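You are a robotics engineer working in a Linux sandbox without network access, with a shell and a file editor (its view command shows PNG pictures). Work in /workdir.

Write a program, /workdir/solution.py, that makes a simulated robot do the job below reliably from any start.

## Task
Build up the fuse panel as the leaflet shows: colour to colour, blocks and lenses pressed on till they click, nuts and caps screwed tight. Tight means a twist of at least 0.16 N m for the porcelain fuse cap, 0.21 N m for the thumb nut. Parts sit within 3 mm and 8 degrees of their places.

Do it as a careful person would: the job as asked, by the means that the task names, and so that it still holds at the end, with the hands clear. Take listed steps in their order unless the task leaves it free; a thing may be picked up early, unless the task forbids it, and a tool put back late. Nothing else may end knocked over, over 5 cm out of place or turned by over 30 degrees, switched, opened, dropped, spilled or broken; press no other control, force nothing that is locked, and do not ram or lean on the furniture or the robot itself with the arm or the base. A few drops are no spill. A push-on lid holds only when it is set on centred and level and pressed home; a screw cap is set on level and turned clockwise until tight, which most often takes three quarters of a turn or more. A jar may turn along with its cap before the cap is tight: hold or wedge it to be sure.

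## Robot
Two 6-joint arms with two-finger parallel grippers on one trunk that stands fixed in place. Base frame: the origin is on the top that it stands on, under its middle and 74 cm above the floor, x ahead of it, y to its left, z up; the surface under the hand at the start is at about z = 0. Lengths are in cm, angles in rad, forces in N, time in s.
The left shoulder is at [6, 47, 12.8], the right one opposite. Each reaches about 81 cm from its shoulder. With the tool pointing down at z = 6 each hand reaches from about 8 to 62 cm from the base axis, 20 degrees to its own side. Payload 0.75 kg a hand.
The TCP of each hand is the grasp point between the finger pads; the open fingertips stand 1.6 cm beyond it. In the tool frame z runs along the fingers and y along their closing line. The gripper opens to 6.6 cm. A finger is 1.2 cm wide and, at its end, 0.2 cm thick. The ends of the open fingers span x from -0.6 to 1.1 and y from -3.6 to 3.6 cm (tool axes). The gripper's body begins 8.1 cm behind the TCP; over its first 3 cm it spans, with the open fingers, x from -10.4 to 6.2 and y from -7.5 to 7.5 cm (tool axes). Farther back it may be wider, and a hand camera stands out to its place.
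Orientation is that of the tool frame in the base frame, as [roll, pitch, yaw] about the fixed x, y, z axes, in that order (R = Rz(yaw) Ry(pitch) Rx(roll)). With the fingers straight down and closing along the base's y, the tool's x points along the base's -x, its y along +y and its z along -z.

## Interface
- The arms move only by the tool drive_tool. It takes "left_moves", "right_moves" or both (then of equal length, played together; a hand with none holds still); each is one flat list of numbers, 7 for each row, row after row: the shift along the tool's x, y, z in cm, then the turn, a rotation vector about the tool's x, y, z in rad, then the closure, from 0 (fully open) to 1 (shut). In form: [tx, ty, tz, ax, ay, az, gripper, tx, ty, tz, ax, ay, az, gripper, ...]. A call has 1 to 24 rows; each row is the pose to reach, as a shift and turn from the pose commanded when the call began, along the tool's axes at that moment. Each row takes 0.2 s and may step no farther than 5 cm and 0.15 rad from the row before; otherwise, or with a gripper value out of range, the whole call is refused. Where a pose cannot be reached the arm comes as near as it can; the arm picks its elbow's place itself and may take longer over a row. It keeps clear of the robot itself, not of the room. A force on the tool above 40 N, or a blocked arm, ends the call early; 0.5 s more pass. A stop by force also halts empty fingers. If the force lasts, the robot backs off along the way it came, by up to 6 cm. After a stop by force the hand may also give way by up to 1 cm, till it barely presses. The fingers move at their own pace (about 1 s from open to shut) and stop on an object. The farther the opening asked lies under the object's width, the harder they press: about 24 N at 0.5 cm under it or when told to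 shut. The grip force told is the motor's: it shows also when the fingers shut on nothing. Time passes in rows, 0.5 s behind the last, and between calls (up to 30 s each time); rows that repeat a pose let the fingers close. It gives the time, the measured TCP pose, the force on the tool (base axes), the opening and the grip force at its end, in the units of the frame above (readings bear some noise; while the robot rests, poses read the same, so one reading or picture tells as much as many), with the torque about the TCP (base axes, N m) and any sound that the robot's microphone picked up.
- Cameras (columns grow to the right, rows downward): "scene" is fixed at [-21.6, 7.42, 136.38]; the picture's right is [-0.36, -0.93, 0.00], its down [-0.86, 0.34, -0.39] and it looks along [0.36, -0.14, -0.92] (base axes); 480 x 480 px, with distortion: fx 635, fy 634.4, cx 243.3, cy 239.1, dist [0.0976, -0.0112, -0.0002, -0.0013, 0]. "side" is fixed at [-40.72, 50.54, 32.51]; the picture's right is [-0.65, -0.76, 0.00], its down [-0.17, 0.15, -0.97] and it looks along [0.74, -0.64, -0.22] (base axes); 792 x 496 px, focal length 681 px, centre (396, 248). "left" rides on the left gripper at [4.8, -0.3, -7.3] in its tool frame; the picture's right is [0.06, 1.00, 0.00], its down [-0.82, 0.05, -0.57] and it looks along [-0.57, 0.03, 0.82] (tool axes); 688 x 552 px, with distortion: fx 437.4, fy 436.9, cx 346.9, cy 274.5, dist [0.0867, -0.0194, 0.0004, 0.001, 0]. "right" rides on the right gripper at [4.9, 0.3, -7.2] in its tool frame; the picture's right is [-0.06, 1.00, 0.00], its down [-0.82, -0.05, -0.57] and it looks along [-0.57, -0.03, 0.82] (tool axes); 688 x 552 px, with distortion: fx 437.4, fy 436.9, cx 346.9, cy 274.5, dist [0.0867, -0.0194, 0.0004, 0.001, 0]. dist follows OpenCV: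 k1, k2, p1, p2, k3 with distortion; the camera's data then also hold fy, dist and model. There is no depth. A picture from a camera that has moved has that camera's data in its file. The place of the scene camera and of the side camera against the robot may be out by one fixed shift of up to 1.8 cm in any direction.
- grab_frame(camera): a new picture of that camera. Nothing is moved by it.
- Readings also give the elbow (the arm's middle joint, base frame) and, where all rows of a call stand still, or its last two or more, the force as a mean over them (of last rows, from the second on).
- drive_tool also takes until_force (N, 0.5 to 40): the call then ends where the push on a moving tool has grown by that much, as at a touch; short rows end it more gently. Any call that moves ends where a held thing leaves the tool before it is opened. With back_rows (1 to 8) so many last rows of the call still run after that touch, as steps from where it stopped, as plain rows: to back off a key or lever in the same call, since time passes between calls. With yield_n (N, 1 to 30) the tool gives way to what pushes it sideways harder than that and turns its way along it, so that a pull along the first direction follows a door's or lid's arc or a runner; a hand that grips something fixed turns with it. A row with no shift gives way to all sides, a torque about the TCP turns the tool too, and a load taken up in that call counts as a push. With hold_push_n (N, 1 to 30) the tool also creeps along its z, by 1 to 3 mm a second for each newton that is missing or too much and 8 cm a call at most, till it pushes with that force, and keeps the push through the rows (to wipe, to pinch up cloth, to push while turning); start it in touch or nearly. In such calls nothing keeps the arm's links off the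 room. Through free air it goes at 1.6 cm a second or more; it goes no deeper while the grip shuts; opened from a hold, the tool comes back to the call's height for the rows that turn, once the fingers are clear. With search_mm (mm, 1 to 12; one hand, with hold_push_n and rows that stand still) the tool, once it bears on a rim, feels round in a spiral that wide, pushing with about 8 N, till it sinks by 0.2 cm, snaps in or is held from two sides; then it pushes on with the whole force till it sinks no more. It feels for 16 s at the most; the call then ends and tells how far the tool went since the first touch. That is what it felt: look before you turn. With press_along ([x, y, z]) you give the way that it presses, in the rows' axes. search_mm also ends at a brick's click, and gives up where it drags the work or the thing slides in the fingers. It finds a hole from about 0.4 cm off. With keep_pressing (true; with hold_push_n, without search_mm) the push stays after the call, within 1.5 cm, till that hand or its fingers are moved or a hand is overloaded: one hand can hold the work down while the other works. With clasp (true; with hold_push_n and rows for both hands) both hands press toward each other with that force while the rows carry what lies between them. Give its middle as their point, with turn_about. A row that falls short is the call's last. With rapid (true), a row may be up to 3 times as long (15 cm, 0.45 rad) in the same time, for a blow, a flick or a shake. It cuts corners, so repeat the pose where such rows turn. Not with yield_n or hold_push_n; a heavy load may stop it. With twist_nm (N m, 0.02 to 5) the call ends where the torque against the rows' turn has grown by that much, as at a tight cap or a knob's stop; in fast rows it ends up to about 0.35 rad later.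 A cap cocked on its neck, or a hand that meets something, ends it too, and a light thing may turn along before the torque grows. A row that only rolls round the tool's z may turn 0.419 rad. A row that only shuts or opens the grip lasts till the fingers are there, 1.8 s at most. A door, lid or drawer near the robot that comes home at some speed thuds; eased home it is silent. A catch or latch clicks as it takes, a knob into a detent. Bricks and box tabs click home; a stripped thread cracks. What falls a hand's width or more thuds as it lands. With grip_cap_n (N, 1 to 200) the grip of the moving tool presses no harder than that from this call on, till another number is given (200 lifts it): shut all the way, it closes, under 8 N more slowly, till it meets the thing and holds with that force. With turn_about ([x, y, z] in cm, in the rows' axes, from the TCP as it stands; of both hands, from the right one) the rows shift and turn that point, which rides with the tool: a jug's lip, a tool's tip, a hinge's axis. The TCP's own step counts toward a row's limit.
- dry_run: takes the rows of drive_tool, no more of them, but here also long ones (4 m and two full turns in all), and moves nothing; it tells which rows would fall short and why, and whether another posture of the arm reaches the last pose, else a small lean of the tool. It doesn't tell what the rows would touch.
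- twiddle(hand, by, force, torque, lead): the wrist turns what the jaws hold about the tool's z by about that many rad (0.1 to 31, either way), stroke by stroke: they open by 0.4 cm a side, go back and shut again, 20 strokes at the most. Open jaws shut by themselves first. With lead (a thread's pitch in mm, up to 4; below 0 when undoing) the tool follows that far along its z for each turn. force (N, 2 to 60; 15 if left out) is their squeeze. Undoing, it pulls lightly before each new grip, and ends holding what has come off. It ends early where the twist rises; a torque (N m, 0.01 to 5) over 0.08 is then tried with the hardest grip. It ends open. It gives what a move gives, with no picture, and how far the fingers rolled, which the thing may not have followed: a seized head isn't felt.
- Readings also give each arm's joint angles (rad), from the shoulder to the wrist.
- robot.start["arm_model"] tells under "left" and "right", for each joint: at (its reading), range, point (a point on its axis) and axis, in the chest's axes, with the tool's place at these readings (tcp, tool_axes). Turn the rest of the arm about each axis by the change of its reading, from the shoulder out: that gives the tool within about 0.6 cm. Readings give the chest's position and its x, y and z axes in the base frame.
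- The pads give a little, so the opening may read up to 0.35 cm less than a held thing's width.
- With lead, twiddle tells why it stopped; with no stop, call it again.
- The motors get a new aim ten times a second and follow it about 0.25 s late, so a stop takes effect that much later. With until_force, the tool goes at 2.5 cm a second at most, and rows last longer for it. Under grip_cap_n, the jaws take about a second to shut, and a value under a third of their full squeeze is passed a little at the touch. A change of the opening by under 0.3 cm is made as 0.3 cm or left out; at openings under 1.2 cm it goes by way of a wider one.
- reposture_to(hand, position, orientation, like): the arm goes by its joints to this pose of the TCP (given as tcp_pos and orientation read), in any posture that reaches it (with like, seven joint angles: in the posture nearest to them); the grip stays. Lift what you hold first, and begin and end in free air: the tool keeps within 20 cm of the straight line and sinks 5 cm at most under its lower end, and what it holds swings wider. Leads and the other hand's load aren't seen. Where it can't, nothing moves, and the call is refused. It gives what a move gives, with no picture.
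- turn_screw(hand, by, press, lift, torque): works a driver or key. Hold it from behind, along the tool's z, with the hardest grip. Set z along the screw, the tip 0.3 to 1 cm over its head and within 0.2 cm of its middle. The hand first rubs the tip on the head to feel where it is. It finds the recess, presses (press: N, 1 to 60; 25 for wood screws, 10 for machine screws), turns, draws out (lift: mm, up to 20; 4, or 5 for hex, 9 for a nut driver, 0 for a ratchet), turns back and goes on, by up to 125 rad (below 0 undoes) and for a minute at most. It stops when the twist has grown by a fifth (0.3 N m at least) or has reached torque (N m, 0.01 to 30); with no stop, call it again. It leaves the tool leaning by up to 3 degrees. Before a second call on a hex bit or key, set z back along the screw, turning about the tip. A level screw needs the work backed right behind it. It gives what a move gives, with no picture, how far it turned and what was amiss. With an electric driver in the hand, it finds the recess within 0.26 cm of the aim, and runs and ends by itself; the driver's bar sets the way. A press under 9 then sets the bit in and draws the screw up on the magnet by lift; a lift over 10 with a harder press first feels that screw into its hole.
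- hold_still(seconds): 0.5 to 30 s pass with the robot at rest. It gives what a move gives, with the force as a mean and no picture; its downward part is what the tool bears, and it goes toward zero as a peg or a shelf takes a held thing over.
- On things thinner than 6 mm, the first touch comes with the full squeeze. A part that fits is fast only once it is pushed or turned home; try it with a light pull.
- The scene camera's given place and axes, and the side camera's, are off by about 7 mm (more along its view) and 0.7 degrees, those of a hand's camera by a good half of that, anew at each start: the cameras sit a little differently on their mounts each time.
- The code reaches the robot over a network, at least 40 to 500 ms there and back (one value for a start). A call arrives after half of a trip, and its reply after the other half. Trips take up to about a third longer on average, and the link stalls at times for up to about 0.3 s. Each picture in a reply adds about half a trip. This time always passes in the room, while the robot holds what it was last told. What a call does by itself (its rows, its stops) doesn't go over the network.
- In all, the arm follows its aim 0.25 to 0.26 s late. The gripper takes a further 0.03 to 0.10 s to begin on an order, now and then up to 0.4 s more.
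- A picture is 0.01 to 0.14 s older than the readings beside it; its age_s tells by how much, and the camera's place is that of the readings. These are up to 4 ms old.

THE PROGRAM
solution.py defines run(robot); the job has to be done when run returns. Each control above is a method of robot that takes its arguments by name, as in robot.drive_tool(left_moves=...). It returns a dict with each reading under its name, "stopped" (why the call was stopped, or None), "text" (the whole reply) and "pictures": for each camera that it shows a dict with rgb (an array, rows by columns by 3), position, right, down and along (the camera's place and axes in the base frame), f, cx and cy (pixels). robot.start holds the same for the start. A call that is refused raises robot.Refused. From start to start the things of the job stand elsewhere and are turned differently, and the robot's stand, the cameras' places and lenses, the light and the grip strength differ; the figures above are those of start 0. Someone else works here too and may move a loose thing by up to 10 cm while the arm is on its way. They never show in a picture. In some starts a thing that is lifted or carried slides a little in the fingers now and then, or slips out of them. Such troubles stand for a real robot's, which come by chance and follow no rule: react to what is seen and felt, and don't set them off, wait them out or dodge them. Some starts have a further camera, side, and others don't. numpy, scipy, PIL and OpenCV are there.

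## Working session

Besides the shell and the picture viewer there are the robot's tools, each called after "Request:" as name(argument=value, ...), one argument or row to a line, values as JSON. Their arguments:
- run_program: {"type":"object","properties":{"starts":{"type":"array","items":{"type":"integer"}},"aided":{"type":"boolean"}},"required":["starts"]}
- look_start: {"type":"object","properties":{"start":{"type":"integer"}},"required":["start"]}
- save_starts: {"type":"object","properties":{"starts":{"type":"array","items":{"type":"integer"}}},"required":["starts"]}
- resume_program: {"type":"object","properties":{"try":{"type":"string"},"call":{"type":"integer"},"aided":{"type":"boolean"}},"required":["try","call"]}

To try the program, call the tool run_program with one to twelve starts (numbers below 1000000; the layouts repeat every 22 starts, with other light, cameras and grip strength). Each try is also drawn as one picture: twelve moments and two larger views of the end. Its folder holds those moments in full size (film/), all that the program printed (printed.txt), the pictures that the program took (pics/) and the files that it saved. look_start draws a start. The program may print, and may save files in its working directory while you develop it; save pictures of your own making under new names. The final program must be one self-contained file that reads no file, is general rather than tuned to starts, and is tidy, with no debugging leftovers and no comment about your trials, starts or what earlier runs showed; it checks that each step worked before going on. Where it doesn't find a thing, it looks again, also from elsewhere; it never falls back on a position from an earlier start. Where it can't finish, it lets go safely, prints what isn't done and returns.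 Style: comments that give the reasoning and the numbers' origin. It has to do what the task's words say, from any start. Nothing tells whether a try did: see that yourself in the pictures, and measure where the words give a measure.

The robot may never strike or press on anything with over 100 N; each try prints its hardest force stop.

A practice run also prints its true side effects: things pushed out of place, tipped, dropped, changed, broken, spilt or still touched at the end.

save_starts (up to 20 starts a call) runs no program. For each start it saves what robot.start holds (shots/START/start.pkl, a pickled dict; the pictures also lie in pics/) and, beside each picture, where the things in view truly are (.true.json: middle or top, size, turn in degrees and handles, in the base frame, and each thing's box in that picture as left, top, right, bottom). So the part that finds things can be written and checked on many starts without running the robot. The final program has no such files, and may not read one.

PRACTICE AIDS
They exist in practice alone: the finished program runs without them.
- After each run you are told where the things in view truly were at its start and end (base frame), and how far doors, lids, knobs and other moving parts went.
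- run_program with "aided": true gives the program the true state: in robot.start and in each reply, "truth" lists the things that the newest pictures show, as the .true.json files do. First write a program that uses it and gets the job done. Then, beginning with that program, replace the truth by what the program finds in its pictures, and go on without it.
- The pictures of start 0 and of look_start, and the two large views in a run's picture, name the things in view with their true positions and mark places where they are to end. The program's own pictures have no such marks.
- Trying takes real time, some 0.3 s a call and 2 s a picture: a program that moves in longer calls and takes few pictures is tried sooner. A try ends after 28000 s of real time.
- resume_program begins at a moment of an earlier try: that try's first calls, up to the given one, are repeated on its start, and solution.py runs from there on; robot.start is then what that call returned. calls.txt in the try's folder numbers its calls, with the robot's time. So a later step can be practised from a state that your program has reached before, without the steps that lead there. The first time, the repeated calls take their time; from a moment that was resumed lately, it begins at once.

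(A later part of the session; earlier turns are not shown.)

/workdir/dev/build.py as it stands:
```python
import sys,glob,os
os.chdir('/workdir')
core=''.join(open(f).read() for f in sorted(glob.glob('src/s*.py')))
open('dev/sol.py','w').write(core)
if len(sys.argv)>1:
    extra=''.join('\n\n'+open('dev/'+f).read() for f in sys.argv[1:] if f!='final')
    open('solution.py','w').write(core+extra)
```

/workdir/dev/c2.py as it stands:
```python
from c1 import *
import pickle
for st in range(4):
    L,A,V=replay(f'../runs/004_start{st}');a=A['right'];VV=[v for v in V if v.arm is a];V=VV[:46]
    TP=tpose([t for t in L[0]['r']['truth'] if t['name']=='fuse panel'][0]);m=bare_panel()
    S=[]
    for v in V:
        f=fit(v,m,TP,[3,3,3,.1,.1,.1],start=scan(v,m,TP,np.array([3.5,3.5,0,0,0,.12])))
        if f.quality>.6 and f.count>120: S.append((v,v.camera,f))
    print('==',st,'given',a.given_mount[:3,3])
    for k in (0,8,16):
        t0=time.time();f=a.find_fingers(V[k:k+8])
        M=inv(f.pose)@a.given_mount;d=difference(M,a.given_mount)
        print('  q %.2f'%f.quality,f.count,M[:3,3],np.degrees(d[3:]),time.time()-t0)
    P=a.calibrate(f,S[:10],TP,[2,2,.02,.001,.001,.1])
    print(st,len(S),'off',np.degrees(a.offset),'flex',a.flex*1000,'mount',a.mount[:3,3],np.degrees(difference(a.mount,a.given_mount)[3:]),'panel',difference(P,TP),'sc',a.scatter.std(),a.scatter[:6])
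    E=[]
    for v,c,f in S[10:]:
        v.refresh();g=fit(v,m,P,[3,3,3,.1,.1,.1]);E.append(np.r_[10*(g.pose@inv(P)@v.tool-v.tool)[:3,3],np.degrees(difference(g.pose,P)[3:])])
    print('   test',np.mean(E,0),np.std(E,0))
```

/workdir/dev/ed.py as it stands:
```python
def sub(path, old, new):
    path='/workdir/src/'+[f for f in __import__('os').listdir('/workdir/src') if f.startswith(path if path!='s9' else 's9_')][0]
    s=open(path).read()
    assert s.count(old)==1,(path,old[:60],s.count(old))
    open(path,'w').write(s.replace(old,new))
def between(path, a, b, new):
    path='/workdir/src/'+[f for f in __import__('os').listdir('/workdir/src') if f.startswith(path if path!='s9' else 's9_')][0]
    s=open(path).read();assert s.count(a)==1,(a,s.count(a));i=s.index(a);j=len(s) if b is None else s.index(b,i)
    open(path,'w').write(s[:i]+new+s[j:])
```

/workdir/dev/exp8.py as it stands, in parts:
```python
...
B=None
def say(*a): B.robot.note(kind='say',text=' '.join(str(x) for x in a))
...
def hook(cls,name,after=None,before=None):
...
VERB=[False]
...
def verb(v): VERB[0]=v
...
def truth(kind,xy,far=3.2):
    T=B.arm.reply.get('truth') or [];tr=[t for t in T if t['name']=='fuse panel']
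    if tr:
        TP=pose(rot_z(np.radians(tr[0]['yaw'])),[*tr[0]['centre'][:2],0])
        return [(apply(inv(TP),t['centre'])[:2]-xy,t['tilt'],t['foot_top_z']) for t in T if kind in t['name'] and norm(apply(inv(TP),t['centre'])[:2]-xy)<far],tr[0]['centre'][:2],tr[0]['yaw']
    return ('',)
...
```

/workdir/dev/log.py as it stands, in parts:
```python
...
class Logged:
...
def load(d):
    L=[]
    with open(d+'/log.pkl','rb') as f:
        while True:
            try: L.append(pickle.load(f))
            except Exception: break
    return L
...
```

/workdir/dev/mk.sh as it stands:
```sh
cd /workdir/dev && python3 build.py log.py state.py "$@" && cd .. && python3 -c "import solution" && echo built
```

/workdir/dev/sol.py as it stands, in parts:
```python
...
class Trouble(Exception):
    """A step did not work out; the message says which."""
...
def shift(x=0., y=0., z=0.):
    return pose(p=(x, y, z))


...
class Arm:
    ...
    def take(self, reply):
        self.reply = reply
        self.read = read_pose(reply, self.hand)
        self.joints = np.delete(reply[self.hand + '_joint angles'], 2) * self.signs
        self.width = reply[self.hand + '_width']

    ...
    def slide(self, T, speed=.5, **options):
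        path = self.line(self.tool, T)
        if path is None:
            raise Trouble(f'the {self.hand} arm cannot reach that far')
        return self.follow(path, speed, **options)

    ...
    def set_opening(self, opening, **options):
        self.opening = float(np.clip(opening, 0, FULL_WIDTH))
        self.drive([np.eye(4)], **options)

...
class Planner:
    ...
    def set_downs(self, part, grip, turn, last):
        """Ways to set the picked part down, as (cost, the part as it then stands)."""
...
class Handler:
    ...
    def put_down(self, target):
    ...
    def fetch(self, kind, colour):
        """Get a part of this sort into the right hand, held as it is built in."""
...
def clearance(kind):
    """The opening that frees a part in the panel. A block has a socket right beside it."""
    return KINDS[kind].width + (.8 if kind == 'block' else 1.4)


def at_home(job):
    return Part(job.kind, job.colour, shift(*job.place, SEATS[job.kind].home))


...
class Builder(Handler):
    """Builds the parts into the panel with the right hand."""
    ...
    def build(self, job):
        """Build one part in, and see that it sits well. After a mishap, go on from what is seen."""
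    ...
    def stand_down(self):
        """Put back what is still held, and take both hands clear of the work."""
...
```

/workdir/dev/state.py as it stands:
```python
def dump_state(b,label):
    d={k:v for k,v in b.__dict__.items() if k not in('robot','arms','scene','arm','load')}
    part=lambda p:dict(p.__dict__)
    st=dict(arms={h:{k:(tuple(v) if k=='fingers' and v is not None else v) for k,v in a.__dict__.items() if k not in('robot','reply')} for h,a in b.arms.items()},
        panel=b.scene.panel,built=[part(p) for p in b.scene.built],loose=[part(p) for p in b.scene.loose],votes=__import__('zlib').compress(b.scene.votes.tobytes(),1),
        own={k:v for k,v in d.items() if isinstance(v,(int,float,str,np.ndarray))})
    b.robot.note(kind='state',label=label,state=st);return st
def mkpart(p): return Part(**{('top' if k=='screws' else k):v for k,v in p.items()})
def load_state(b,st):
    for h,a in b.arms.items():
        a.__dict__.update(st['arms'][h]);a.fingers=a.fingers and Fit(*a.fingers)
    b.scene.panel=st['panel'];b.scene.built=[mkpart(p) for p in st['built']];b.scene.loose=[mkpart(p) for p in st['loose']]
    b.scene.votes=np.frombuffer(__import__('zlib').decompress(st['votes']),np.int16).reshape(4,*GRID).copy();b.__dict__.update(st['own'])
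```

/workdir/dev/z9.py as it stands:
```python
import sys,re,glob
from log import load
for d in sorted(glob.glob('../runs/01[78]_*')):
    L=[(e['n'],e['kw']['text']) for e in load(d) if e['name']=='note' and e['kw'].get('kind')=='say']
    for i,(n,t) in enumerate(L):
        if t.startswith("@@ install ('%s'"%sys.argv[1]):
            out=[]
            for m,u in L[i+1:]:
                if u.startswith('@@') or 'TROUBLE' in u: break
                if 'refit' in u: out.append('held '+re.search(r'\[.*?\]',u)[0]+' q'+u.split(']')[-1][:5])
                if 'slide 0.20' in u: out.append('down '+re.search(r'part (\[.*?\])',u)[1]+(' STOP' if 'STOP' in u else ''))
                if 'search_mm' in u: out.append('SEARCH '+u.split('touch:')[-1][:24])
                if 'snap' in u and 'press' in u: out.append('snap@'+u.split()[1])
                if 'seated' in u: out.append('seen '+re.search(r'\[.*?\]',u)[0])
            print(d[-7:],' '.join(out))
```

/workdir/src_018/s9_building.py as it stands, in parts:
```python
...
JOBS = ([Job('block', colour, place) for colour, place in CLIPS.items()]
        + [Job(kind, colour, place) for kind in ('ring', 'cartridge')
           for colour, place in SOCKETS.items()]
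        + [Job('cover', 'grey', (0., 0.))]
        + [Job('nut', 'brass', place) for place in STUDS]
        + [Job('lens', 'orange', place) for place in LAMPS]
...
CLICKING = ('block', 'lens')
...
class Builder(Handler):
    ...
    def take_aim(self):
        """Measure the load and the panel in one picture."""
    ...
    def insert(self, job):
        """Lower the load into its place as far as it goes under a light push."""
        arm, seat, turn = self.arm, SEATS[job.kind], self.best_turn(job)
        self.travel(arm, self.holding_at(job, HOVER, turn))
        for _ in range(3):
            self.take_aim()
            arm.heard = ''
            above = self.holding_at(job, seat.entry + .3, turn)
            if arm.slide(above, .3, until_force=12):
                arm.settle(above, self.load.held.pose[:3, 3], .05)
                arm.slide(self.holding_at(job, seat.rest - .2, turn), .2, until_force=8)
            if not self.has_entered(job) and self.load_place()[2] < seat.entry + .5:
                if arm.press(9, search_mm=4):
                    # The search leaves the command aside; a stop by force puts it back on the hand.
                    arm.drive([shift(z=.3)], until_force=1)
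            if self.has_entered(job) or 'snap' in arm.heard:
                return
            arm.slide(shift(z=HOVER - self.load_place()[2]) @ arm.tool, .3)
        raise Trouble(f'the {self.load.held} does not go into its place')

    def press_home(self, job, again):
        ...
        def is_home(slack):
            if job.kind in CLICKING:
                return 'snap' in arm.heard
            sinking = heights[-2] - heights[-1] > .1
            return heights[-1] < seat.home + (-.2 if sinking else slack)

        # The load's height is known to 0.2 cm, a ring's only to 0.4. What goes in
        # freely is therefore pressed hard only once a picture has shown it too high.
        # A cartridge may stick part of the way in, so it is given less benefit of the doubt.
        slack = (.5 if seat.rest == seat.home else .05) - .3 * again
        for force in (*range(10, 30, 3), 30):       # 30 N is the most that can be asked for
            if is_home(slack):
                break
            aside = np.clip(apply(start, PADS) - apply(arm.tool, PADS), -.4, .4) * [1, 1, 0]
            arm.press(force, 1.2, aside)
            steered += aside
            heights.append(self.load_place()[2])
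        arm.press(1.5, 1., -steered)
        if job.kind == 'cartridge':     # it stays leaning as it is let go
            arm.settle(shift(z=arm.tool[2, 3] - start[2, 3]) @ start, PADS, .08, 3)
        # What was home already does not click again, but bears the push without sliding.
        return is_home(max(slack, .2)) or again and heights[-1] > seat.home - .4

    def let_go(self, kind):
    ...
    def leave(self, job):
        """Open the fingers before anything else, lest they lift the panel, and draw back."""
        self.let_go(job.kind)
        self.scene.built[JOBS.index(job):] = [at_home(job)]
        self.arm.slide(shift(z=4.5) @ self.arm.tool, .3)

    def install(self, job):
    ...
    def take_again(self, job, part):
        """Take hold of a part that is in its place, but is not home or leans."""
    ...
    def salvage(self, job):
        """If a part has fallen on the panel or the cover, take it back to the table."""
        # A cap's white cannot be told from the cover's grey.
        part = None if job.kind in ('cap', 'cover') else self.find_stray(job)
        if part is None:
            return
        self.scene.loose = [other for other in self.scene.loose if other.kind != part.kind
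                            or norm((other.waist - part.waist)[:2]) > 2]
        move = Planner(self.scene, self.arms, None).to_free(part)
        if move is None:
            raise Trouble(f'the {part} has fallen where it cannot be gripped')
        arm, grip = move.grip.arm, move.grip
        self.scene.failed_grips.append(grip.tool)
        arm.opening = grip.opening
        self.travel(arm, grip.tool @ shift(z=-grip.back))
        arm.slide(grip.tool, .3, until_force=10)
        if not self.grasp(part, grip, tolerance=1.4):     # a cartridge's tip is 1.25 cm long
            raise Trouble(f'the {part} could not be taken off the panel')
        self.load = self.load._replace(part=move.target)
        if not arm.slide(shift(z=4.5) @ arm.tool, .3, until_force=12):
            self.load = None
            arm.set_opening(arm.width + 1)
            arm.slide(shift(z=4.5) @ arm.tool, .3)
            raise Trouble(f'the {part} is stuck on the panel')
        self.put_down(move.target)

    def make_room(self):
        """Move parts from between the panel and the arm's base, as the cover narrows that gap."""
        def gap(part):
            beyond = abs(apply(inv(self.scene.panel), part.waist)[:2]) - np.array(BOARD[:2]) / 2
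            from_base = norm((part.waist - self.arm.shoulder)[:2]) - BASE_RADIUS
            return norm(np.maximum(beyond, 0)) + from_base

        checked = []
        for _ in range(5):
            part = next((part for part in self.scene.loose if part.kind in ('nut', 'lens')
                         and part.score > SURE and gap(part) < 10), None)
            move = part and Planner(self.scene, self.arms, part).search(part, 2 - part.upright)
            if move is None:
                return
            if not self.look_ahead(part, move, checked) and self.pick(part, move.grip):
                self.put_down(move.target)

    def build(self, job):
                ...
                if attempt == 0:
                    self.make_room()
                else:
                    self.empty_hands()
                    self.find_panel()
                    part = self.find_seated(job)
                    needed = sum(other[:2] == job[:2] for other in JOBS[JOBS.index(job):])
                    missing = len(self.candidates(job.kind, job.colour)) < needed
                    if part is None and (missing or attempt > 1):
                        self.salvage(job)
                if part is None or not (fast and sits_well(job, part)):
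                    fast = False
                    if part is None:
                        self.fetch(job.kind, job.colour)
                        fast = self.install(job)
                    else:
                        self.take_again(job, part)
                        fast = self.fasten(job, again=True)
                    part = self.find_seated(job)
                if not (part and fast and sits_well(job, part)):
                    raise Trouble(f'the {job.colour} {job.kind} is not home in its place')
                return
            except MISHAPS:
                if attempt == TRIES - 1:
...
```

```bash
cd /workdir/dev; ls ../runs/*/log.pkl | wc -l; ls ../runs/017_start44; sed -i "s#for d in sorted(glob.glob('../runs/01\[78\]_\*')):#for d in sorted(p[:-8] for p in glob.glob('../runs/*/log.pkl')):#" z9.py; ls ../runs/*/log.pkl; python3 z9.py block
```

```text
58
calls.txt
film.png
printed.txt
solution.py
../runs/004_start0/log.pkl
../runs/004_start1/log.pkl
../runs/004_start2/log.pkl
../runs/004_start3/log.pkl
../runs/005_start0/log.pkl
../runs/005_start1/log.pkl
../runs/005_start11/log.pkl
../runs/005_start12/log.pkl
../runs/005_start16/log.pkl
../runs/005_start3/log.pkl
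../runs/005_start6/log.pkl
../runs/005_start9/log.pkl
../runs/006_start0/log.pkl
../runs/006_start3/log.pkl
../runs/006_start6/log.pkl
../runs/007_start0/log.pkl
../runs/007_start3/log.pkl
../runs/007_start6/log.pkl
../runs/008_start0/log.pkl
../runs/008_start1/log.pkl
../runs/008_start12/log.pkl
../runs/008_start6/log.pkl
../runs/009_start3/log.pkl
../runs/010_start3/log.pkl
../runs/011_start1/log.pkl
../runs/011_start9/log.pkl
../runs/012_start10/log.pkl
../runs/012_start11/log.pkl
../runs/012_start2/log.pkl
../runs/013_start0/log.pkl
../runs/013_start4/log.pkl
../runs/014_start15/log.pkl
../runs/014_start17/log.pkl
../runs/014_start18/log.pkl
../runs/014_start4/log.pkl
../runs/014_start9/log.pkl
../runs/016_start11/log.pkl
../runs/017_start45/log.pkl
../runs/017_start46/log.pkl
../runs/017_start49/log.pkl
../runs/017_start50/log.pkl
../runs/017_start52/log.pkl
../runs/017_start54/log.pkl
../runs/017_start55/log.pkl
../runs/017_start58/log.pkl
../runs/017_start63/log.pkl
../runs/018_start70/log.pkl
../runs/018_start75/log.pkl
../runs/018_start78/log.pkl
../runs/018_start79/log.pkl
../runs/018_start80/log.pkl
../runs/018_start81/log.pkl
../runs/018_start82/log.pkl
../runs/018_start83/log.pkl
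../runs/018_start84/log.pkl
../runs/018_start85/log.pkl
../runs/018_start86/log.pkl
../runs/018_start87/log.pkl
_start1 held [ 0.44 -0.01  2.59] q 0.54 down [-10.83   2.54   1.55] snap@12.00 seen [0.01 0.14 0.2 ]
start12 held [ 0.34 -0.01  2.54] q 0.57 down [-10.82   2.61   1.54] snap@12.00 seen [ 0.01 -0.14  0.12]
_start1 held [ 0.32 -0.02  2.51] q 0.54 down [-10.78   2.52   1.52] STOP snap@11.00 seen [0.01 0.05 0.2 ]
_start1 held [0.34 0.   2.55] q 0.48 down [10.83  2.53  1.52] STOP snap@11.00 seen [-0.01  0.13  0.16]
_start9 held [ 0.26 -0.01  2.48] q 0.51 down [-10.78   2.59   1.55] snap@21.00 seen [0.01 0.14 0.1 ]
_start9 held [0.5  0.   2.58] q 0.47 down [10.85  2.58  1.57] STOP snap@11.00 seen [-0.    0.15  0.14]
start10 held [0.13 0.   2.7 ] q 0.58 down [-10.75   2.58   1.55] snap@19.00 seen [-0.04 -0.09  0.15]
start10 held [ 0.48 -0.01  2.59] q 0.54 down [10.8   2.6   1.57] STOP snap@19.00 seen [-0.   -0.11  0.12]
start11 held [0.25 0.01 2.66] q 0.59 down [-10.83   2.61   1.6 ] snap@22.00 seen [ 0.01 -0.09  0.09]
start11 held [ 0.42 -0.    2.6 ] q 0.56 down [10.81  2.6   1.59] snap@19.00 seen [ 0.   -0.09  0.1 ]
_start2 held [0.38 0.   2.74] q 0.59 down [-10.83   2.62   1.56] snap@16.00 seen [-0.04 -0.13  0.24]
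_start2 held [0.27 0.   2.58] q 0.55 down [10.76  2.59  1.59] snap@22.00 seen [ 0.   -0.09  0.11]
start15 held [0.41 0.01 2.61] q 0.53 down [-10.85   2.58   1.58] STOP snap@22.00 seen [ 0.   -0.12  0.17]
start15 held [ 0.33 -0.    2.82] q 0.52 down [10.79  2.58  1.51] snap@16.00 seen [-0.   -0.12  0.16]
start17 held [ 0.27 -0.    2.54] q 0.55 down [-10.76   2.55   1.6 ] snap@16.00 seen [-0.01 -0.1   0.14]
start17 held [ 0.5  -0.01  2.62] q 0.52 down [10.8   2.65  1.57] snap@19.00 seen [-0.01 -0.09  0.11]
start18 held [0.23 0.01 2.8 ] q 0.57 down [-10.75   2.65   1.54] snap@10.00 seen [0.02 0.07 0.08]
start18 held [0.39 0.   2.55] q 0.55 down [10.77  2.59  1.55] STOP snap@16.00 seen [-0.01  0.09  0.12]
_start4 held [ 0.35 -0.01  2.59] q 0.52 down [-10.8    2.61   1.51] snap@19.00 seen [0.01 0.07 0.06]
_start4 held [ 0.4  -0.01  2.61] q 0.52 down [10.84  2.41  1.89] STOP SEARCH  [0.02, -0.28, -0.62] |  snap@9.00 seen [-0.    0.07  0.08]
_start9 held [ 0.5  -0.01  2.63] q 0.49 down [-10.83   2.6    1.5 ] snap@22.00 seen [-0.01  0.02  0.02]
_start9 held [ 0.48 -0.    2.5 ] q 0.50 down [10.79  2.61  1.51] snap@19.00 seen [0.02 0.09 0.13]
start11 
start11 held [0.31 0.   2.54] q 0.57 down [-10.8    2.6    1.55] snap@22.00 seen [ 0.01 -0.11  0.12]
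start45 held [ 0.45 -0.01  2.33] q 0.54 down [-10.78   2.57   1.57] STOP snap@22.00 seen [-0.    0.07  0.09]
start45 held [ 0.27 -0.    2.5 ] q 0.50 down [10.79  2.67  1.7 ] STOP snap@10.00 seen [-0.    0.07  0.1 ]
start46 held [ 0.38 -0.    2.63] q 0.54 down [-10.89   2.61   2.09] STOP SEARCH  [-0.1, -0.07, -0.54] |  snap@9.00 seen [-0.04 -0.12  0.25]
start46 held [ 0.24 -0.01  2.82] q 0.51 down [10.76  2.64  1.54] snap@10.00 seen [ 0.01 -0.09  0.11]
start49 held [0.48 0.01 2.69] q 0.57 down [-10.85   2.61   1.53] snap@25.00 seen [-0.03 -0.14  0.24]
start49 held [ 0.49 -0.01  2.72] q 0.54 down [10.74  2.66  1.55] snap@16.00 seen [ 0.   -0.11  0.14]
start50 held [0.35 0.01 2.53] q 0.57 down [-10.75   2.57   1.7 ] STOP snap@16.00 seen [0.01 0.11 0.14]
start50 held [0.31 0.01 2.56] q 0.53 down [10.76  2.61  1.54] snap@13.00 seen [ 0.01 -0.1   0.11]
start52 held [0.38 0.01 2.73] q 0.54 down [-10.81   2.55   1.58] snap@10.00 seen [-0.04 -0.12  0.22]
start52 held [0.29 0.   2.73] q 0.51 down [10.73  2.64  1.54] snap@19.00 seen [-0.   -0.08  0.09]
start54 held [0.26 0.   2.78] q 0.58 down [-10.81   2.57   1.6 ] snap@19.00 seen [-0.02 -0.09  0.12]
start54 held [ 0.34 -0.01  2.54] q 0.52 down [10.79  2.63  1.52] snap@10.00 seen [-0.   -0.09  0.09]
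start55 held [0.36 0.01 2.67] q 0.50 down [-10.8    2.82   2.1 ] STOP SEARCH  [-0.43, -0.26, -0.43] snap@22.00 seen [-0.01 -0.06  0.09]
start55 held [0.43 0.01 2.72] q 0.49 down [10.78  2.61  1.55] STOP snap@10.00 seen [ 0.01 -0.06  0.05]
start58 held [0.38 0.01 2.72] q 0.54 down [-10.84   2.64   1.53] snap@22.00 seen [-0.04 -0.13  0.24]
start58 held [0.32 0.01 2.69] q 0.51 down [10.76  2.62  1.52] snap@16.00 seen [-0.   -0.1   0.14]
start63 held [ 0.5  -0.01  2.53] q 0.55 down [-10.98   2.69   2.  ] STOP SEARCH  [-0.07, -0.25, -0.5] snap@19.00 seen [-0.03 -0.14  0.26]
start63 held [ 0.46 -0.01  2.53] q 0.54 down [10.81  2.61  1.58] snap@19.00 seen [ 0.   -0.11  0.16]
start70 held [ 0.42 -0.01  2.6 ] q 0.59 down [-10.52   2.73   1.99] STOP SEARCH  [-0.03, -0.05, -0.1] |  snap@9.00 seen [0.   0.06 0.06]
start70 held [ 0.34 -0.    2.57] q 0.56 down [10.8   2.63  1.51] STOP snap@10.00 seen [-0.01  0.08  0.09]
start75 held [0.44 0.   2.48] q 0.57 down [-10.77   2.59   1.54] snap@16.00 seen [0.   0.05 0.06]
start75 held [0.44 0.   2.57] q 0.51 down [10.81  2.63  1.56] STOP snap@10.00 seen [-0.01  0.08  0.11]
start78 held [0.51 0.   2.77] q 0.59 down [-10.79   2.66   1.56] snap@10.00 seen [ 0.01 -0.07  0.1 ]
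start78 held [0.41 0.02 2.66] q 0.58 down [10.75  2.63  1.56] snap@10.00 seen [ 0.   -0.05  0.07]
start79 held [0.3  0.01 2.7 ] q 0.56 down [-10.81   2.59   1.53] STOP snap@19.00 seen [-0.05 -0.12  0.25]
start79 held [0.38 0.   2.66] q 0.54 down [10.77  2.62  1.55] STOP snap@10.00 seen [ 0.   -0.11  0.15]
start80 held [0.42 0.02 2.82] q 0.56 down [-10.43   2.58   2.22] STOP SEARCH  [-0.08, -0.23, -0.35] seen [0.   0.12 0.57] seen [-0.    0.25  0.37]
start80 held [0.24 0.   2.69] q 0.52 down [10.77  2.54  1.56] STOP snap@22.00 seen [-0.   -0.1   0.13]
start81 held [0.32 0.01 2.58] q 0.60 down [-10.75   2.52   1.57] STOP snap@22.00 seen [-0.04 -0.14  0.25]
start81 held [0.3  0.   2.89] q 0.57 down [10.83  2.61  1.61] snap@10.00 seen [ 0.01 -0.13  0.17]
start82 held [0.35 0.01 2.52] q 0.53 down [-10.81   2.6    1.55] snap@10.00 seen [ 0.01 -0.07  0.1 ]
start82 held [0.3  0.01 2.63] q 0.58 down [10.79  2.57  1.52] snap@16.00 seen [ 0.01 -0.07  0.08]
start83 held [0.29 0.03 2.63] q 0.60 down [-10.8    2.6    1.64] STOP snap@16.00 seen [ 0.01 -0.11  0.14]
start83 held [0.45 0.03 2.62] q 0.58 down [10.72  2.63  1.54] snap@22.00 seen [-0.   -0.11  0.15]
start84 held [0.36 0.02 2.79] q 0.55 down [-10.96   2.51   1.95] STOP SEARCH  [-0.33, -0.14, -0.63] | snap@9.00 seen [0.   0.03 0.04]
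start84 held [0.21 0.01 2.86] q 0.49 down [10.81  2.59  1.53] STOP snap@19.00 seen [-0.    0.06  0.1 ]
start85 held [0.25 0.01 2.78] q 0.58 down [-10.75   2.57   1.57] STOP snap@10.00 seen [-0.05 -0.14  0.24]
start85 held [0.33 0.01 2.55] q 0.56 down [10.79  2.67  1.56] STOP snap@19.00 seen [-0.01 -0.08  0.1 ]
start86 held [0.39 0.02 2.66] q 0.58 down [-10.81   2.59   1.62] STOP snap@19.00 seen [ 0.02 -0.11  0.13]
start86 held [0.33 0.01 2.65] q 0.55 down [10.76  2.58  1.59] snap@13.00 seen [ 0.01 -0.1   0.14]
start87 held [ 0.4  -0.01  2.52] q 0.57 down [-10.88   2.6    1.55] snap@22.00 seen [ 0.   -0.11  0.15]
start87 held [ 0.34 -0.01  2.44] q 0.53 down [10.81  2.6   1.57] snap@22.00 seen [-0.   -0.12  0.17]
```

```bash
cd /workdir/dev; python3 z9.py lens | cut -c1-200 | tail -75
```

```text
start17 held [ 0.38 -0.    2.17] q 0.69 down [ 6.5  -4.33  4.57] STOP snap@19.00 seen [ 0.04 -0.13  0.03]
start18 held [0.39 0.   2.17] q 0.76 down [-6.55 -4.19  4.59] STOP snap@25.00 seen [-0.01  0.07  0.04]
start18 held [ 0.24 -0.01  2.4 ] q 0.72 down [ 0.02 -4.13  4.58] STOP snap@10.00 seen [ 0.06  0.07 -0.05]
start18 held [0.38 0.01 2.19] q 0.73 down [ 6.61 -4.14  4.53] snap@10.00 seen [ 0.09  0.04 -0.04]
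_start4 held [ 0.34 -0.01  2.21] q 0.72 down [-6.58 -4.26  4.55] snap@19.00 seen [-0.07 -0.04  0.04]
_start4 held [ 0.41 -0.02  2.23] q 0.61 down [ 0.01 -4.24  4.54] snap@10.00 seen [ 0.   -0.03 -0.04]
_start4 held [ 0.39 -0.    2.38] q 0.67 down [ 6.56 -4.3   4.56] snap@10.00 seen [ 0.05 -0.06 -0.02]
_start9 held [ 0.37 -0.    2.22] q 0.71 down [-6.63 -4.16  4.53] snap@19.00 seen [-0.16  0.02  0.03]
_start9 held [ 0.32 -0.01  2.16] q 0.63 down [-0.1  -4.19  4.52] snap@19.00 seen [-0.1  -0.   -0.02]
_start9 held [ 0.32 -0.    2.19] q 0.69 down [ 6.42 -4.24  4.52] snap@10.00 seen [-0.04 -0.05 -0.01]
start11 
start11 held [0.3  0.   2.22] q 0.71 down [ 0.09 -4.23  4.59] snap@16.00 seen [ 0.07 -0.05  0.04]
start45 held [ 0.38 -0.01  2.12] q 0.72 down [-6.51 -4.09  4.58] STOP snap@19.00 seen [-0.04  0.01  0.05]
start45 held [ 0.36 -0.01  2.24] q 0.67 down [-0.   -4.14  4.57] snap@10.00 seen [-0.    0.   -0.04]
start45 held [ 0.45 -0.    2.2 ] q 0.69 down [ 6.58 -4.24  4.51] snap@10.00 seen [ 0.08 -0.   -0.01]
start46 held [0.24 0.   2.31] q 0.67 down [-6.63 -4.15  4.56] snap@13.00 seen [-0.03  0.01 -0.05]
start46 held [0.31 0.01 2.03] q 0.63 down [ 0.05 -4.22  4.56] snap@10.00 seen [ 0.04 -0.04  0.02]
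start46 held [ 0.46 -0.    2.22] q 0.65 down [ 6.49 -4.18  5.19] STOP SEARCH  [-0.16, -0.21, -0.5] |  snap@22.00 seen [ 0.03 -0.08  0.03]
start49 held [0.44 0.   2.58] q 0.70 down [-6.55 -4.09  4.47] snap@22.00 seen [-0.01  0.1  -0.09]
start49 held [0.53 0.   2.17] q 0.67 down [ 0.03 -4.18  4.58] STOP snap@16.00 seen [ 0.06 -0.01  0.05]
start49 held [ 0.36 -0.    2.26] q 0.69 down [ 6.6  -4.27  4.54] STOP snap@10.00 seen [ 0.06 -0.1   0.05]
start50 held [0.41 0.01 2.14] q 0.66 down [-6.39 -4.18  4.51] snap@16.00 seen [ 0.05  0.02 -0.04]
start50 held [0.29 0.01 2.26] q 0.64 down [ 0.06 -4.23  4.55] STOP snap@25.00 seen [ 0.13 -0.02  0.01]
start50 held [0.48 0.01 2.19] q 0.65 down [ 6.61 -4.23  4.58] snap@25.00 seen [ 0.12 -0.05 -0.  ]
start52 held [0.46 0.   2.14] q 0.66 down [-6.55 -4.21  4.49] snap@16.00 seen [-0.04  0.01 -0.12]
start52 held [0.3  0.01 2.22] q 0.64 down [-0.06 -4.24  4.62] STOP snap@22.00 seen [ 0.02 -0.06  0.01]
start52 held [0.32 0.   2.12] q 0.64 down [ 6.58 -4.29  4.56] snap@10.00 seen [ 0.02 -0.09  0.04]
start54 held [0.33 0.   2.4 ] q 0.74 down [-6.59 -4.18  4.57] snap@10.00 seen [-0.06 -0.04 -0.04]
start54 held [ 0.38 -0.01  2.31] q 0.69 down [-0.04 -4.2   4.56] snap@16.00 seen [0.01 0.02 0.03]
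start54 held [ 0.32 -0.01  2.33] q 0.71 down [ 6.55 -4.09  4.52] snap@10.00 seen [0.02 0.1  0.07]
start55 held [0.29 0.   2.24] q 0.69 down [-6.52 -4.06  4.51] snap@19.00 seen [-0.04  0.08 -0.07]
start55 held [0.31 0.01 2.24] q 0.63 down [ 0.01 -4.13  4.52] snap@16.00 seen [0.04 0.02 0.03]
start55 held [0.46 0.01 2.19] q 0.62 down [ 6.52 -4.18  4.52] snap@25.00 seen [ 0.03 -0.04  0.02]
start58 held [0.5  0.01 2.22] q 0.69 down [-6.45 -4.1   4.56] snap@16.00 seen [-0.01  0.09 -0.05]
start58 held [0.21 0.01 2.26] q 0.61 down [ 0.02 -4.19  4.66] STOP snap@16.00 seen [0.09 0.02 0.08]
start58 held [0.53 0.02 2.3 ] q 0.62 down [ 6.57 -4.24  4.68] STOP snap@19.00 seen [ 0.09 -0.04  0.06]
start63 held [ 0.38 -0.01  2.15] q 0.69 down [-6.54 -4.11  4.64] snap@19.00 seen [-0.01  0.02 -0.04]
start63 held [ 0.48 -0.    2.28] q 0.64 down [ 0.01 -4.2   4.52] snap@16.00 seen [ 0.07 -0.03  0.01]
start63 held [ 0.35 -0.    2.15] q 0.68 down [ 6.62 -4.26  4.63] STOP snap@19.00 seen [ 0.09 -0.06  0.05]
start70 held [ 0.45 -0.    2.29] q 0.73 down [-6.51 -4.21  4.55] snap@16.00 seen [-0.   -0.04  0.05]
start70 held [0.42 0.01 2.18] q 0.69 down [ 0.05 -4.23  4.59] snap@16.00 seen [ 0.09  0.   -0.02]
start70 held [0.4  0.01 2.14] q 0.67 down [ 6.59 -4.28  4.55] snap@19.00 seen [ 0.1   0.02 -0.03]
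start75 held [ 0.35 -0.    2.07] q 0.76 down [-6.47 -4.17  4.56] snap@13.00 seen [-0.01 -0.05  0.03]
start75 held [0.49 0.   2.15] q 0.68 down [ 0.08 -4.25  4.59] snap@22.00 seen [ 0.07 -0.03 -0.05]
start75 held [0.41 0.   2.13] q 0.74 down [ 6.64 -4.24  4.53] STOP snap@19.00 seen [ 0.12 -0.03 -0.05]
start78 held [ 0.57 -0.01  2.28] q 0.68 down [-6.56 -4.2   4.59] STOP snap@25.00 seen [-0.05 -0.09  0.07]
start78 held [ 0.29 -0.01  2.07] q 0.71 down [-0.03 -4.15  4.62] snap@10.00 seen [-0.02 -0.03 -0.02]
start78 held [ 0.49 -0.01  2.32] q 0.73 down [ 6.54 -4.16  4.59] snap@19.00 seen [0.01 0.01 0.05]
start79 held [0.33 0.01 2.32] q 0.71 down [-6.68 -4.08  4.47] snap@16.00 seen [-0.16  0.1   0.03]
start79 held [0.53 0.01 2.3 ] q 0.64 down [-0.05 -4.2   4.6 ] snap@19.00 seen [-0.1   0.03  0.06]
start79 held [0.36 0.01 2.18] q 0.66 down [ 6.42 -4.13  4.56] snap@16.00 seen [-0.1   0.    0.06]
start80 held [0.31 0.03 2.32] q 0.66 down [-6.51 -4.2   4.58] snap@19.00 seen [-0.04 -0.01 -0.07]
start80 held [0.42 0.02 2.21] q 0.65 down [ 0.02 -4.28  4.59] STOP snap@25.00 seen [ 0.04 -0.09  0.04]
start80 held [0.33 0.03 2.38] q 0.67 down [ 6.48 -4.32  4.58] snap@13.00 seen [ 0.03 -0.14  0.05]
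start81 held [0.24 0.   2.49] q 0.73 down [-6.62 -4.16  4.5 ] snap@19.00 seen [-0.09  0.07 -0.08]
start81 held [0.38 0.01 2.33] q 0.70 down [-0.05 -4.17  4.6 ] STOP snap@25.00 seen [-0.   -0.    0.06]
start81 held [0.52 0.01 2.29] q 0.69 down [ 6.52 -4.18  4.55] snap@19.00 seen [ 0.   -0.04  0.09]
start82 held [0.41 0.01 2.18] q 0.73 down [-6.6  -4.26  4.56] snap@10.00 seen [-0.12 -0.04  0.02]
start82 held [0.43 0.   2.16] q 0.71 down [-0.07 -4.25  4.55] STOP snap@22.00 seen [-0.11 -0.03 -0.01]
start82 held [0.32 0.01 2.13] q 0.75 down [ 6.44 -4.22  4.57] snap@22.00 seen [-0.06 -0.05  0.02]
start83 held [0.55 0.02 2.3 ] q 0.71 down [-6.49 -4.11  4.48] STOP snap@19.00 seen [ 0.08 -0.03 -0.06]
start83 held [0.46 0.03 2.17] q 0.71 down [-0.14 -4.26  5.52] STOP SEARCH  [0.12, -0.07, -0.79] |  seen [ 0.16 -0.05  0.14]
start83 held [0.55 0.03 2.2 ] q 0.72 down [ 6.41 -4.15  5.55] STOP SEARCH  [-0.01, -0.03, -0.54] | snap@25.00 seen [ 0.16 -0.06  0.04]
start84 held [0.33 0.01 2.28] q 0.72 down [-6.58 -4.15  4.55] snap@22.00 seen [-0.08  0.03  0.03]
start84 held [ 0.38 -0.    2.36] q 0.66 down [ 0.02 -4.22  4.59] STOP snap@19.00 seen [-0.    0.01 -0.02]
start84 held [0.38 0.03 2.27] q 0.70 down [ 6.52 -4.23  4.56] STOP snap@25.00 seen [ 0.06 -0.04 -0.02]
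start85 held [0.49 0.   2.17] q 0.70 down [-6.56 -4.2   4.45] snap@10.00 seen [ 0.01 -0.03 -0.11]
start85 held [ 0.51 -0.    2.08] q 0.68 down [-0.16 -4.13  5.58] STOP SEARCH  [-0.25, -0.4, -1.04] |  snap@22.00 seen [ 0.09 -0.07  0.01]
start85 held [ 0.33 -0.    2.17] q 0.65 down [ 6.57 -4.29  4.56] STOP snap@25.00 seen [ 0.08 -0.1   0.  ]
start86 held [ 0.37 -0.    2.14] q 0.63 down [-6.42 -4.12  4.54] snap@22.00 seen [-0.06  0.04  0.04]
start86 held [0.38 0.01 2.35] q 0.69 down [ 0.03 -4.15  4.6 ] snap@25.00 seen [ 0.04 -0.01  0.07]
start86 held [0.34 0.01 2.03] q 0.71 down [ 6.51 -4.25  4.62] snap@10.00 seen [ 0.04 -0.07  0.05]
start87 held [ 0.35 -0.02  2.38] q 0.65 down [-6.42 -4.13  4.52] snap@19.00 seen [ 0.01  0.02 -0.08]
start87 held [ 0.61 -0.03  2.37] q 0.62 down [ 0.04 -4.2   4.58] snap@13.00 seen [ 0.09 -0.02  0.07]
start87 held [ 0.45 -0.01  2.03] q 0.67 down [ 6.51 -4.22  4.57] STOP snap@19.00 seen [ 0.08 -0.06  0.03]
```

```bash
cd /workdir/dev; cat > e19.py <<'E'
from ed import *
sub('s9',"""            self.take_aim()
            arm.heard = ''
""","""            self.take_aim()
""")
sub('s9',"""            if is_home(slack):
                break
            aside""","""            if is_home(slack) or heights[-1] < seat.home - .5:      # or it slides in the fingers
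                break
            aside""")
sub('s9',"""        # What was home already does not click again, but bears the push without sliding.
        return is_home(max(slack, .2)) or again and heights[-1] > seat.home - .4
""","""        # A part that has no click to give, and bears the whole push, is judged by the picture.
        return is_home(max(slack, .2)) or again and job.kind not in CLICKING
""")
between('s9',"""        self.load = self.load._replace(part=move.target)
        if not arm.slide""","""    def make_room""","""        self.set_aside(move.target)

    def take_out(self, job, part):
        \"\"\"Take a part that is wedged in its place back to the table.\"\"\"
        self.take_again(job, part)
        part, grip, _ = self.load
        spot = next(Planner(self.scene, self.arms, None).set_downs(part, grip, 0, True), None)
        if spot is None:
            self.leave(job)
            raise Trouble(f'there is no room to set the {part} down')
        del self.scene.built[JOBS.index(job):]
        self.set_aside(spot[1])

    def set_aside(self, target):
        \"\"\"Lift the load off the panel and set it down on the table, unless it is stuck.\"\"\"
        arm = self.load.grip.arm
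        self.load = self.load._replace(part=target)
        if not arm.slide(shift(z=4.5) @ arm.tool, .3, until_force=12):
            self.load = None
            arm.set_opening(arm.width + .8)
            arm.slide(shift(z=4.5) @ arm.tool, .3)
            raise Trouble(f'the {target} is stuck on the panel')
        self.put_down(target)

""")
sub('s9',"""                    if part is None and (missing or attempt > 1):
                        self.salvage(job)
""","""                    unclicked = job.kind in CLICKING and 'snap' not in self.arm.heard
                    if part is None and (missing or attempt > 1):
                        self.salvage(job)
                    elif part and unclicked and attempt % 2 == 0:   # a second push has not helped
                        self.take_out(job, part)
                        part = None
""")
sub('s9',"""                        self.fetch(job.kind, job.colour)
                        fast = self.install(job)
""","""                        self.arm.heard = ''
                        self.fetch(job.kind, job.colour)
                        fast = self.install(job)
""")
E
PYTHONPATH=. python3 e19.py && cp exp8.py exp9.py && cat >> exp9.py <<'E'
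hook(Builder,'take_out',lambda s,r,job,part:(say(' taken out',truth(job.kind,np.zeros(2),60)),verb(False)),lambda s,job,part:(say(' take_out',job.kind,truth(job.kind,np.array(job.place))),verb(True)))
hook(Builder,'set_aside',None,lambda s,t:say(' set_aside',t.waist))
hook(Handler,'put_down',None,lambda s,t:VERB[0] and say(' put_down; panel',[(x['centre'],x.get('tilt'),x['yaw']) for x in (B.arm.reply.get('truth') or []) if x['name']=='fuse panel']))
E
echo "COUNT=2" > c2.py; sh mk.sh exp9.py c2.py; diff ../src_018/s9_building.py ../src/s9_building.py; grep -n "def dump_state" -A25 state.py
```

```text
built
135d134
<             arm.heard = ''
169c168
<             if is_home(slack):
---
>             if is_home(slack) or heights[-1] < seat.home - .5:      # or it slides in the fingers
178,179c177,178
<         # What was home already does not click again, but bears the push without sliding.
<         return is_home(max(slack, .2)) or again and heights[-1] > seat.home - .4
---
>         # A part that has no click to give, and bears the whole push, is judged by the picture.
>         return is_home(max(slack, .2)) or again and job.kind not in CLICKING
393c392,408
<         self.load = self.load._replace(part=move.target)
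---
>         self.set_aside(move.target)
> 
>     def take_out(self, job, part):
>         """Take a part that is wedged in its place back to the table."""
>         self.take_again(job, part)
>         part, grip, _ = self.load
>         spot = next(Planner(self.scene, self.arms, None).set_downs(part, grip, 0, True), None)
>         if spot is None:
>             self.leave(job)
>             raise Trouble(f'there is no room to set the {part} down')
>         del self.scene.built[JOBS.index(job):]
>         self.set_aside(spot[1])
> 
>     def set_aside(self, target):
>         """Lift the load off the panel and set it down on the table, unless it is stuck."""
>         arm = self.load.grip.arm
>         self.load = self.load._replace(part=target)
396c411
<             arm.set_opening(arm.width + 1)
---
>             arm.set_opening(arm.width + .8)
398,399c413,414
<             raise Trouble(f'the {part} is stuck on the panel')
<         self.put_down(move.target)
---
>             raise Trouble(f'the {target} is stuck on the panel')
>         self.put_down(target)
431a447
>                     unclicked = job.kind in CLICKING and 'snap' not in self.arm.heard
433a450,452
>                     elif part and unclicked and attempt % 2 == 0:   # a second push has not helped
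>                         self.take_out(job, part)
>                         part = None
436a456
>                         self.arm.heard = ''
1:def dump_state(b,label):
2-    d={k:v for k,v in b.__dict__.items() if k not in('robot','arms','scene','arm','load')}
3-    part=lambda p:dict(p.__dict__)
4-    st=dict(arms={h:{k:(tuple(v) if k=='fingers' and v is not None else v) for k,v in a.__dict__.items() if k not in('robot','reply')} for h,a in b.arms.items()},
5-        panel=b.scene.panel,built=[part(p) for p in b.scene.built],loose=[part(p) for p in b.scene.loose],votes=__import__('zlib').compress(b.scene.votes.tobytes(),1),
6-        own={k:v for k,v in d.items() if isinstance(v,(int,float,str,np.ndarray))})
7-    b.robot.note(kind='state',label=label,state=st);return st
8-def mkpart(p): return Part(**{('top' if k=='screws' else k):v for k,v in p.items()})
9-def load_state(b,st):
10-    for h,a in b.arms.items():
11-        a.__dict__.update(st['arms'][h]);a.fingers=a.fingers and Fit(*a.fingers)
12-    b.scene.panel=st['panel'];b.scene.built=[mkpart(p) for p in st['built']];b.scene.loose=[mkpart(p) for p in st['loose']]
13-    b.scene.votes=np.frombuffer(__import__('zlib').decompress(st['votes']),np.int16).reshape(4,*GRID).copy();b.__dict__.update(st['own'])
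```

```bash
cd /workdir/dev; ls ../states | grep '^237\.' ; cat > t19.py <<'E'
def run(robot):
    global B
    robot=Logged(robot)
    try:
        r=robot.start;st=pickle.load(open(glob.glob('/workdir/states/237.[35]_32.*_-40.*.pkl')[0],'rb'))
        r['pictures']={h:dict(right=X,down=Y,along=Z,position=Z) for h in('left','right')}
        B=Builder(robot);load_state(B,st)
        for a in B.arms.values(): a.take(r)
        B.arm.opening=clearance('block');B.scene.built=[at_home(JOBS[0])]
        def once(): del B.make_room; raise Trouble('test')
        B.make_room=once
        B.build(JOBS[0]);print('built',B.arm.heard)
        B.stand_down()
    except Exception: print(traceback.format_exc()[-900:])
E
python3 - <<'E'
from log import load
for e in load('../runs/018_start80'):
    if e['n']==121 and e['name']!='note': print(e['name'],{k:e['r'][k] for k in('clock','right_tcp_pos')} if 'r' in e else e.keys())
E
```

```text
237.3_33.19_-38.65.pkl
drive_tool {'clock': 237.3, 'right_tcp_pos': [33.19, -38.65, 6.39]}
```

```bash
cd /workdir/dev; sed -i "s#237.\[35\]_32.\*_-40.\*.pkl#237.3_33.19_-38.65.pkl#" t19.py; sh mk.sh exp9.py t19.py
```

```text
built
```

Request:
resume_program(
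  try="018_start80",
  call=143,
  aided=true,
)

```text
start 80: the program ran to its end; ended at 438 s after 76 calls; force stops 0; side effects: none; picture: runs/019_start80/film.png
truly, at the start (base frame, cm): fuse panel middle [27.5, -15.0, 3.0], turned -90.0 degrees; cover plate middle [44.0, -18.2, 0.9], turned -91.0 degrees; green gauge ring middle [49.1, 19.3, 0.9], turned -103.0 degrees; green fuse cartridge middle [48.7, 2.3, 2.4], turned -165.0 degrees; red gauge ring middle [36.9, 19.1, 0.9], turned -8.0 degrees; red fuse cartridge middle [28.1, 24.2, 2.4], turned -62.0 degrees; blue gauge ring middle [15.7, 13.7, 0.9], turned 19.0 degrees; blue fuse cartridge middle [13.5, -15.7, 2.4], turned 51.0 degrees; blue terminal block middle [33.2, -40.1, 0.8], turned -92.0 degrees; green terminal block middle [27.1, -33.1, 0.8], turned -22.0 degrees; thumb nut middle [43.1, -38.4, 0.8], turned -176.0 degrees; thumb nut middle [16.3, -32.8, 0.8], turned 66.0 degrees; lamp lens middle [41.4, -45.7, 1.1], turned -33.0 degrees; lamp lens middle [16.6, -26.0, 1.1], turned -61.0 degrees; lamp lens middle [26.1, -54.4, 1.1], turned 65.0 degrees; porcelain fuse cap middle [7.5, 6.8, 2.1], turned 99.0 degrees
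truly, at the end (base frame, cm): fuse panel middle [27.5, -15.0, 3.0], turned -90.0 degrees; cover plate middle [44.0, -18.2, 0.9], turned -91.0 degrees; green gauge ring middle [49.1, 19.3, 0.9], turned -103.0 degrees; green fuse cartridge middle [48.7, 2.3, 2.4], turned -165.0 degrees; red gauge ring middle [36.9, 19.1, 0.9], turned -8.0 degrees; red fuse cartridge middle [28.1, 24.2, 2.4], turned -62.0 degrees; blue gauge ring middle [15.7, 13.7, 0.9], turned 19.0 degrees; blue fuse cartridge middle [13.5, -15.7, 2.4], turned 51.0 degrees; blue terminal block middle [30.1, -4.2, 2.6], turned -90.0 degrees; green terminal block middle [27.1, -33.1, 0.8], turned -22.0 degrees; thumb nut middle [43.1, -38.4, 0.8], turned -176.0 degrees; thumb nut middle [16.3, -32.8, 0.8], turned 66.0 degrees; lamp lens middle [41.4, -45.7, 1.1], turned -33.0 degrees; lamp lens middle [16.6, -26.0, 1.1], turned -61.0 degrees; lamp lens middle [26.1, -54.4, 1.1], turned 65.0 degrees; porcelain fuse cap middle [7.5, 6.8, 2.1], turned 99.0 degrees
trouble: test
trouble: the blue block is not home in its place
built snap
```

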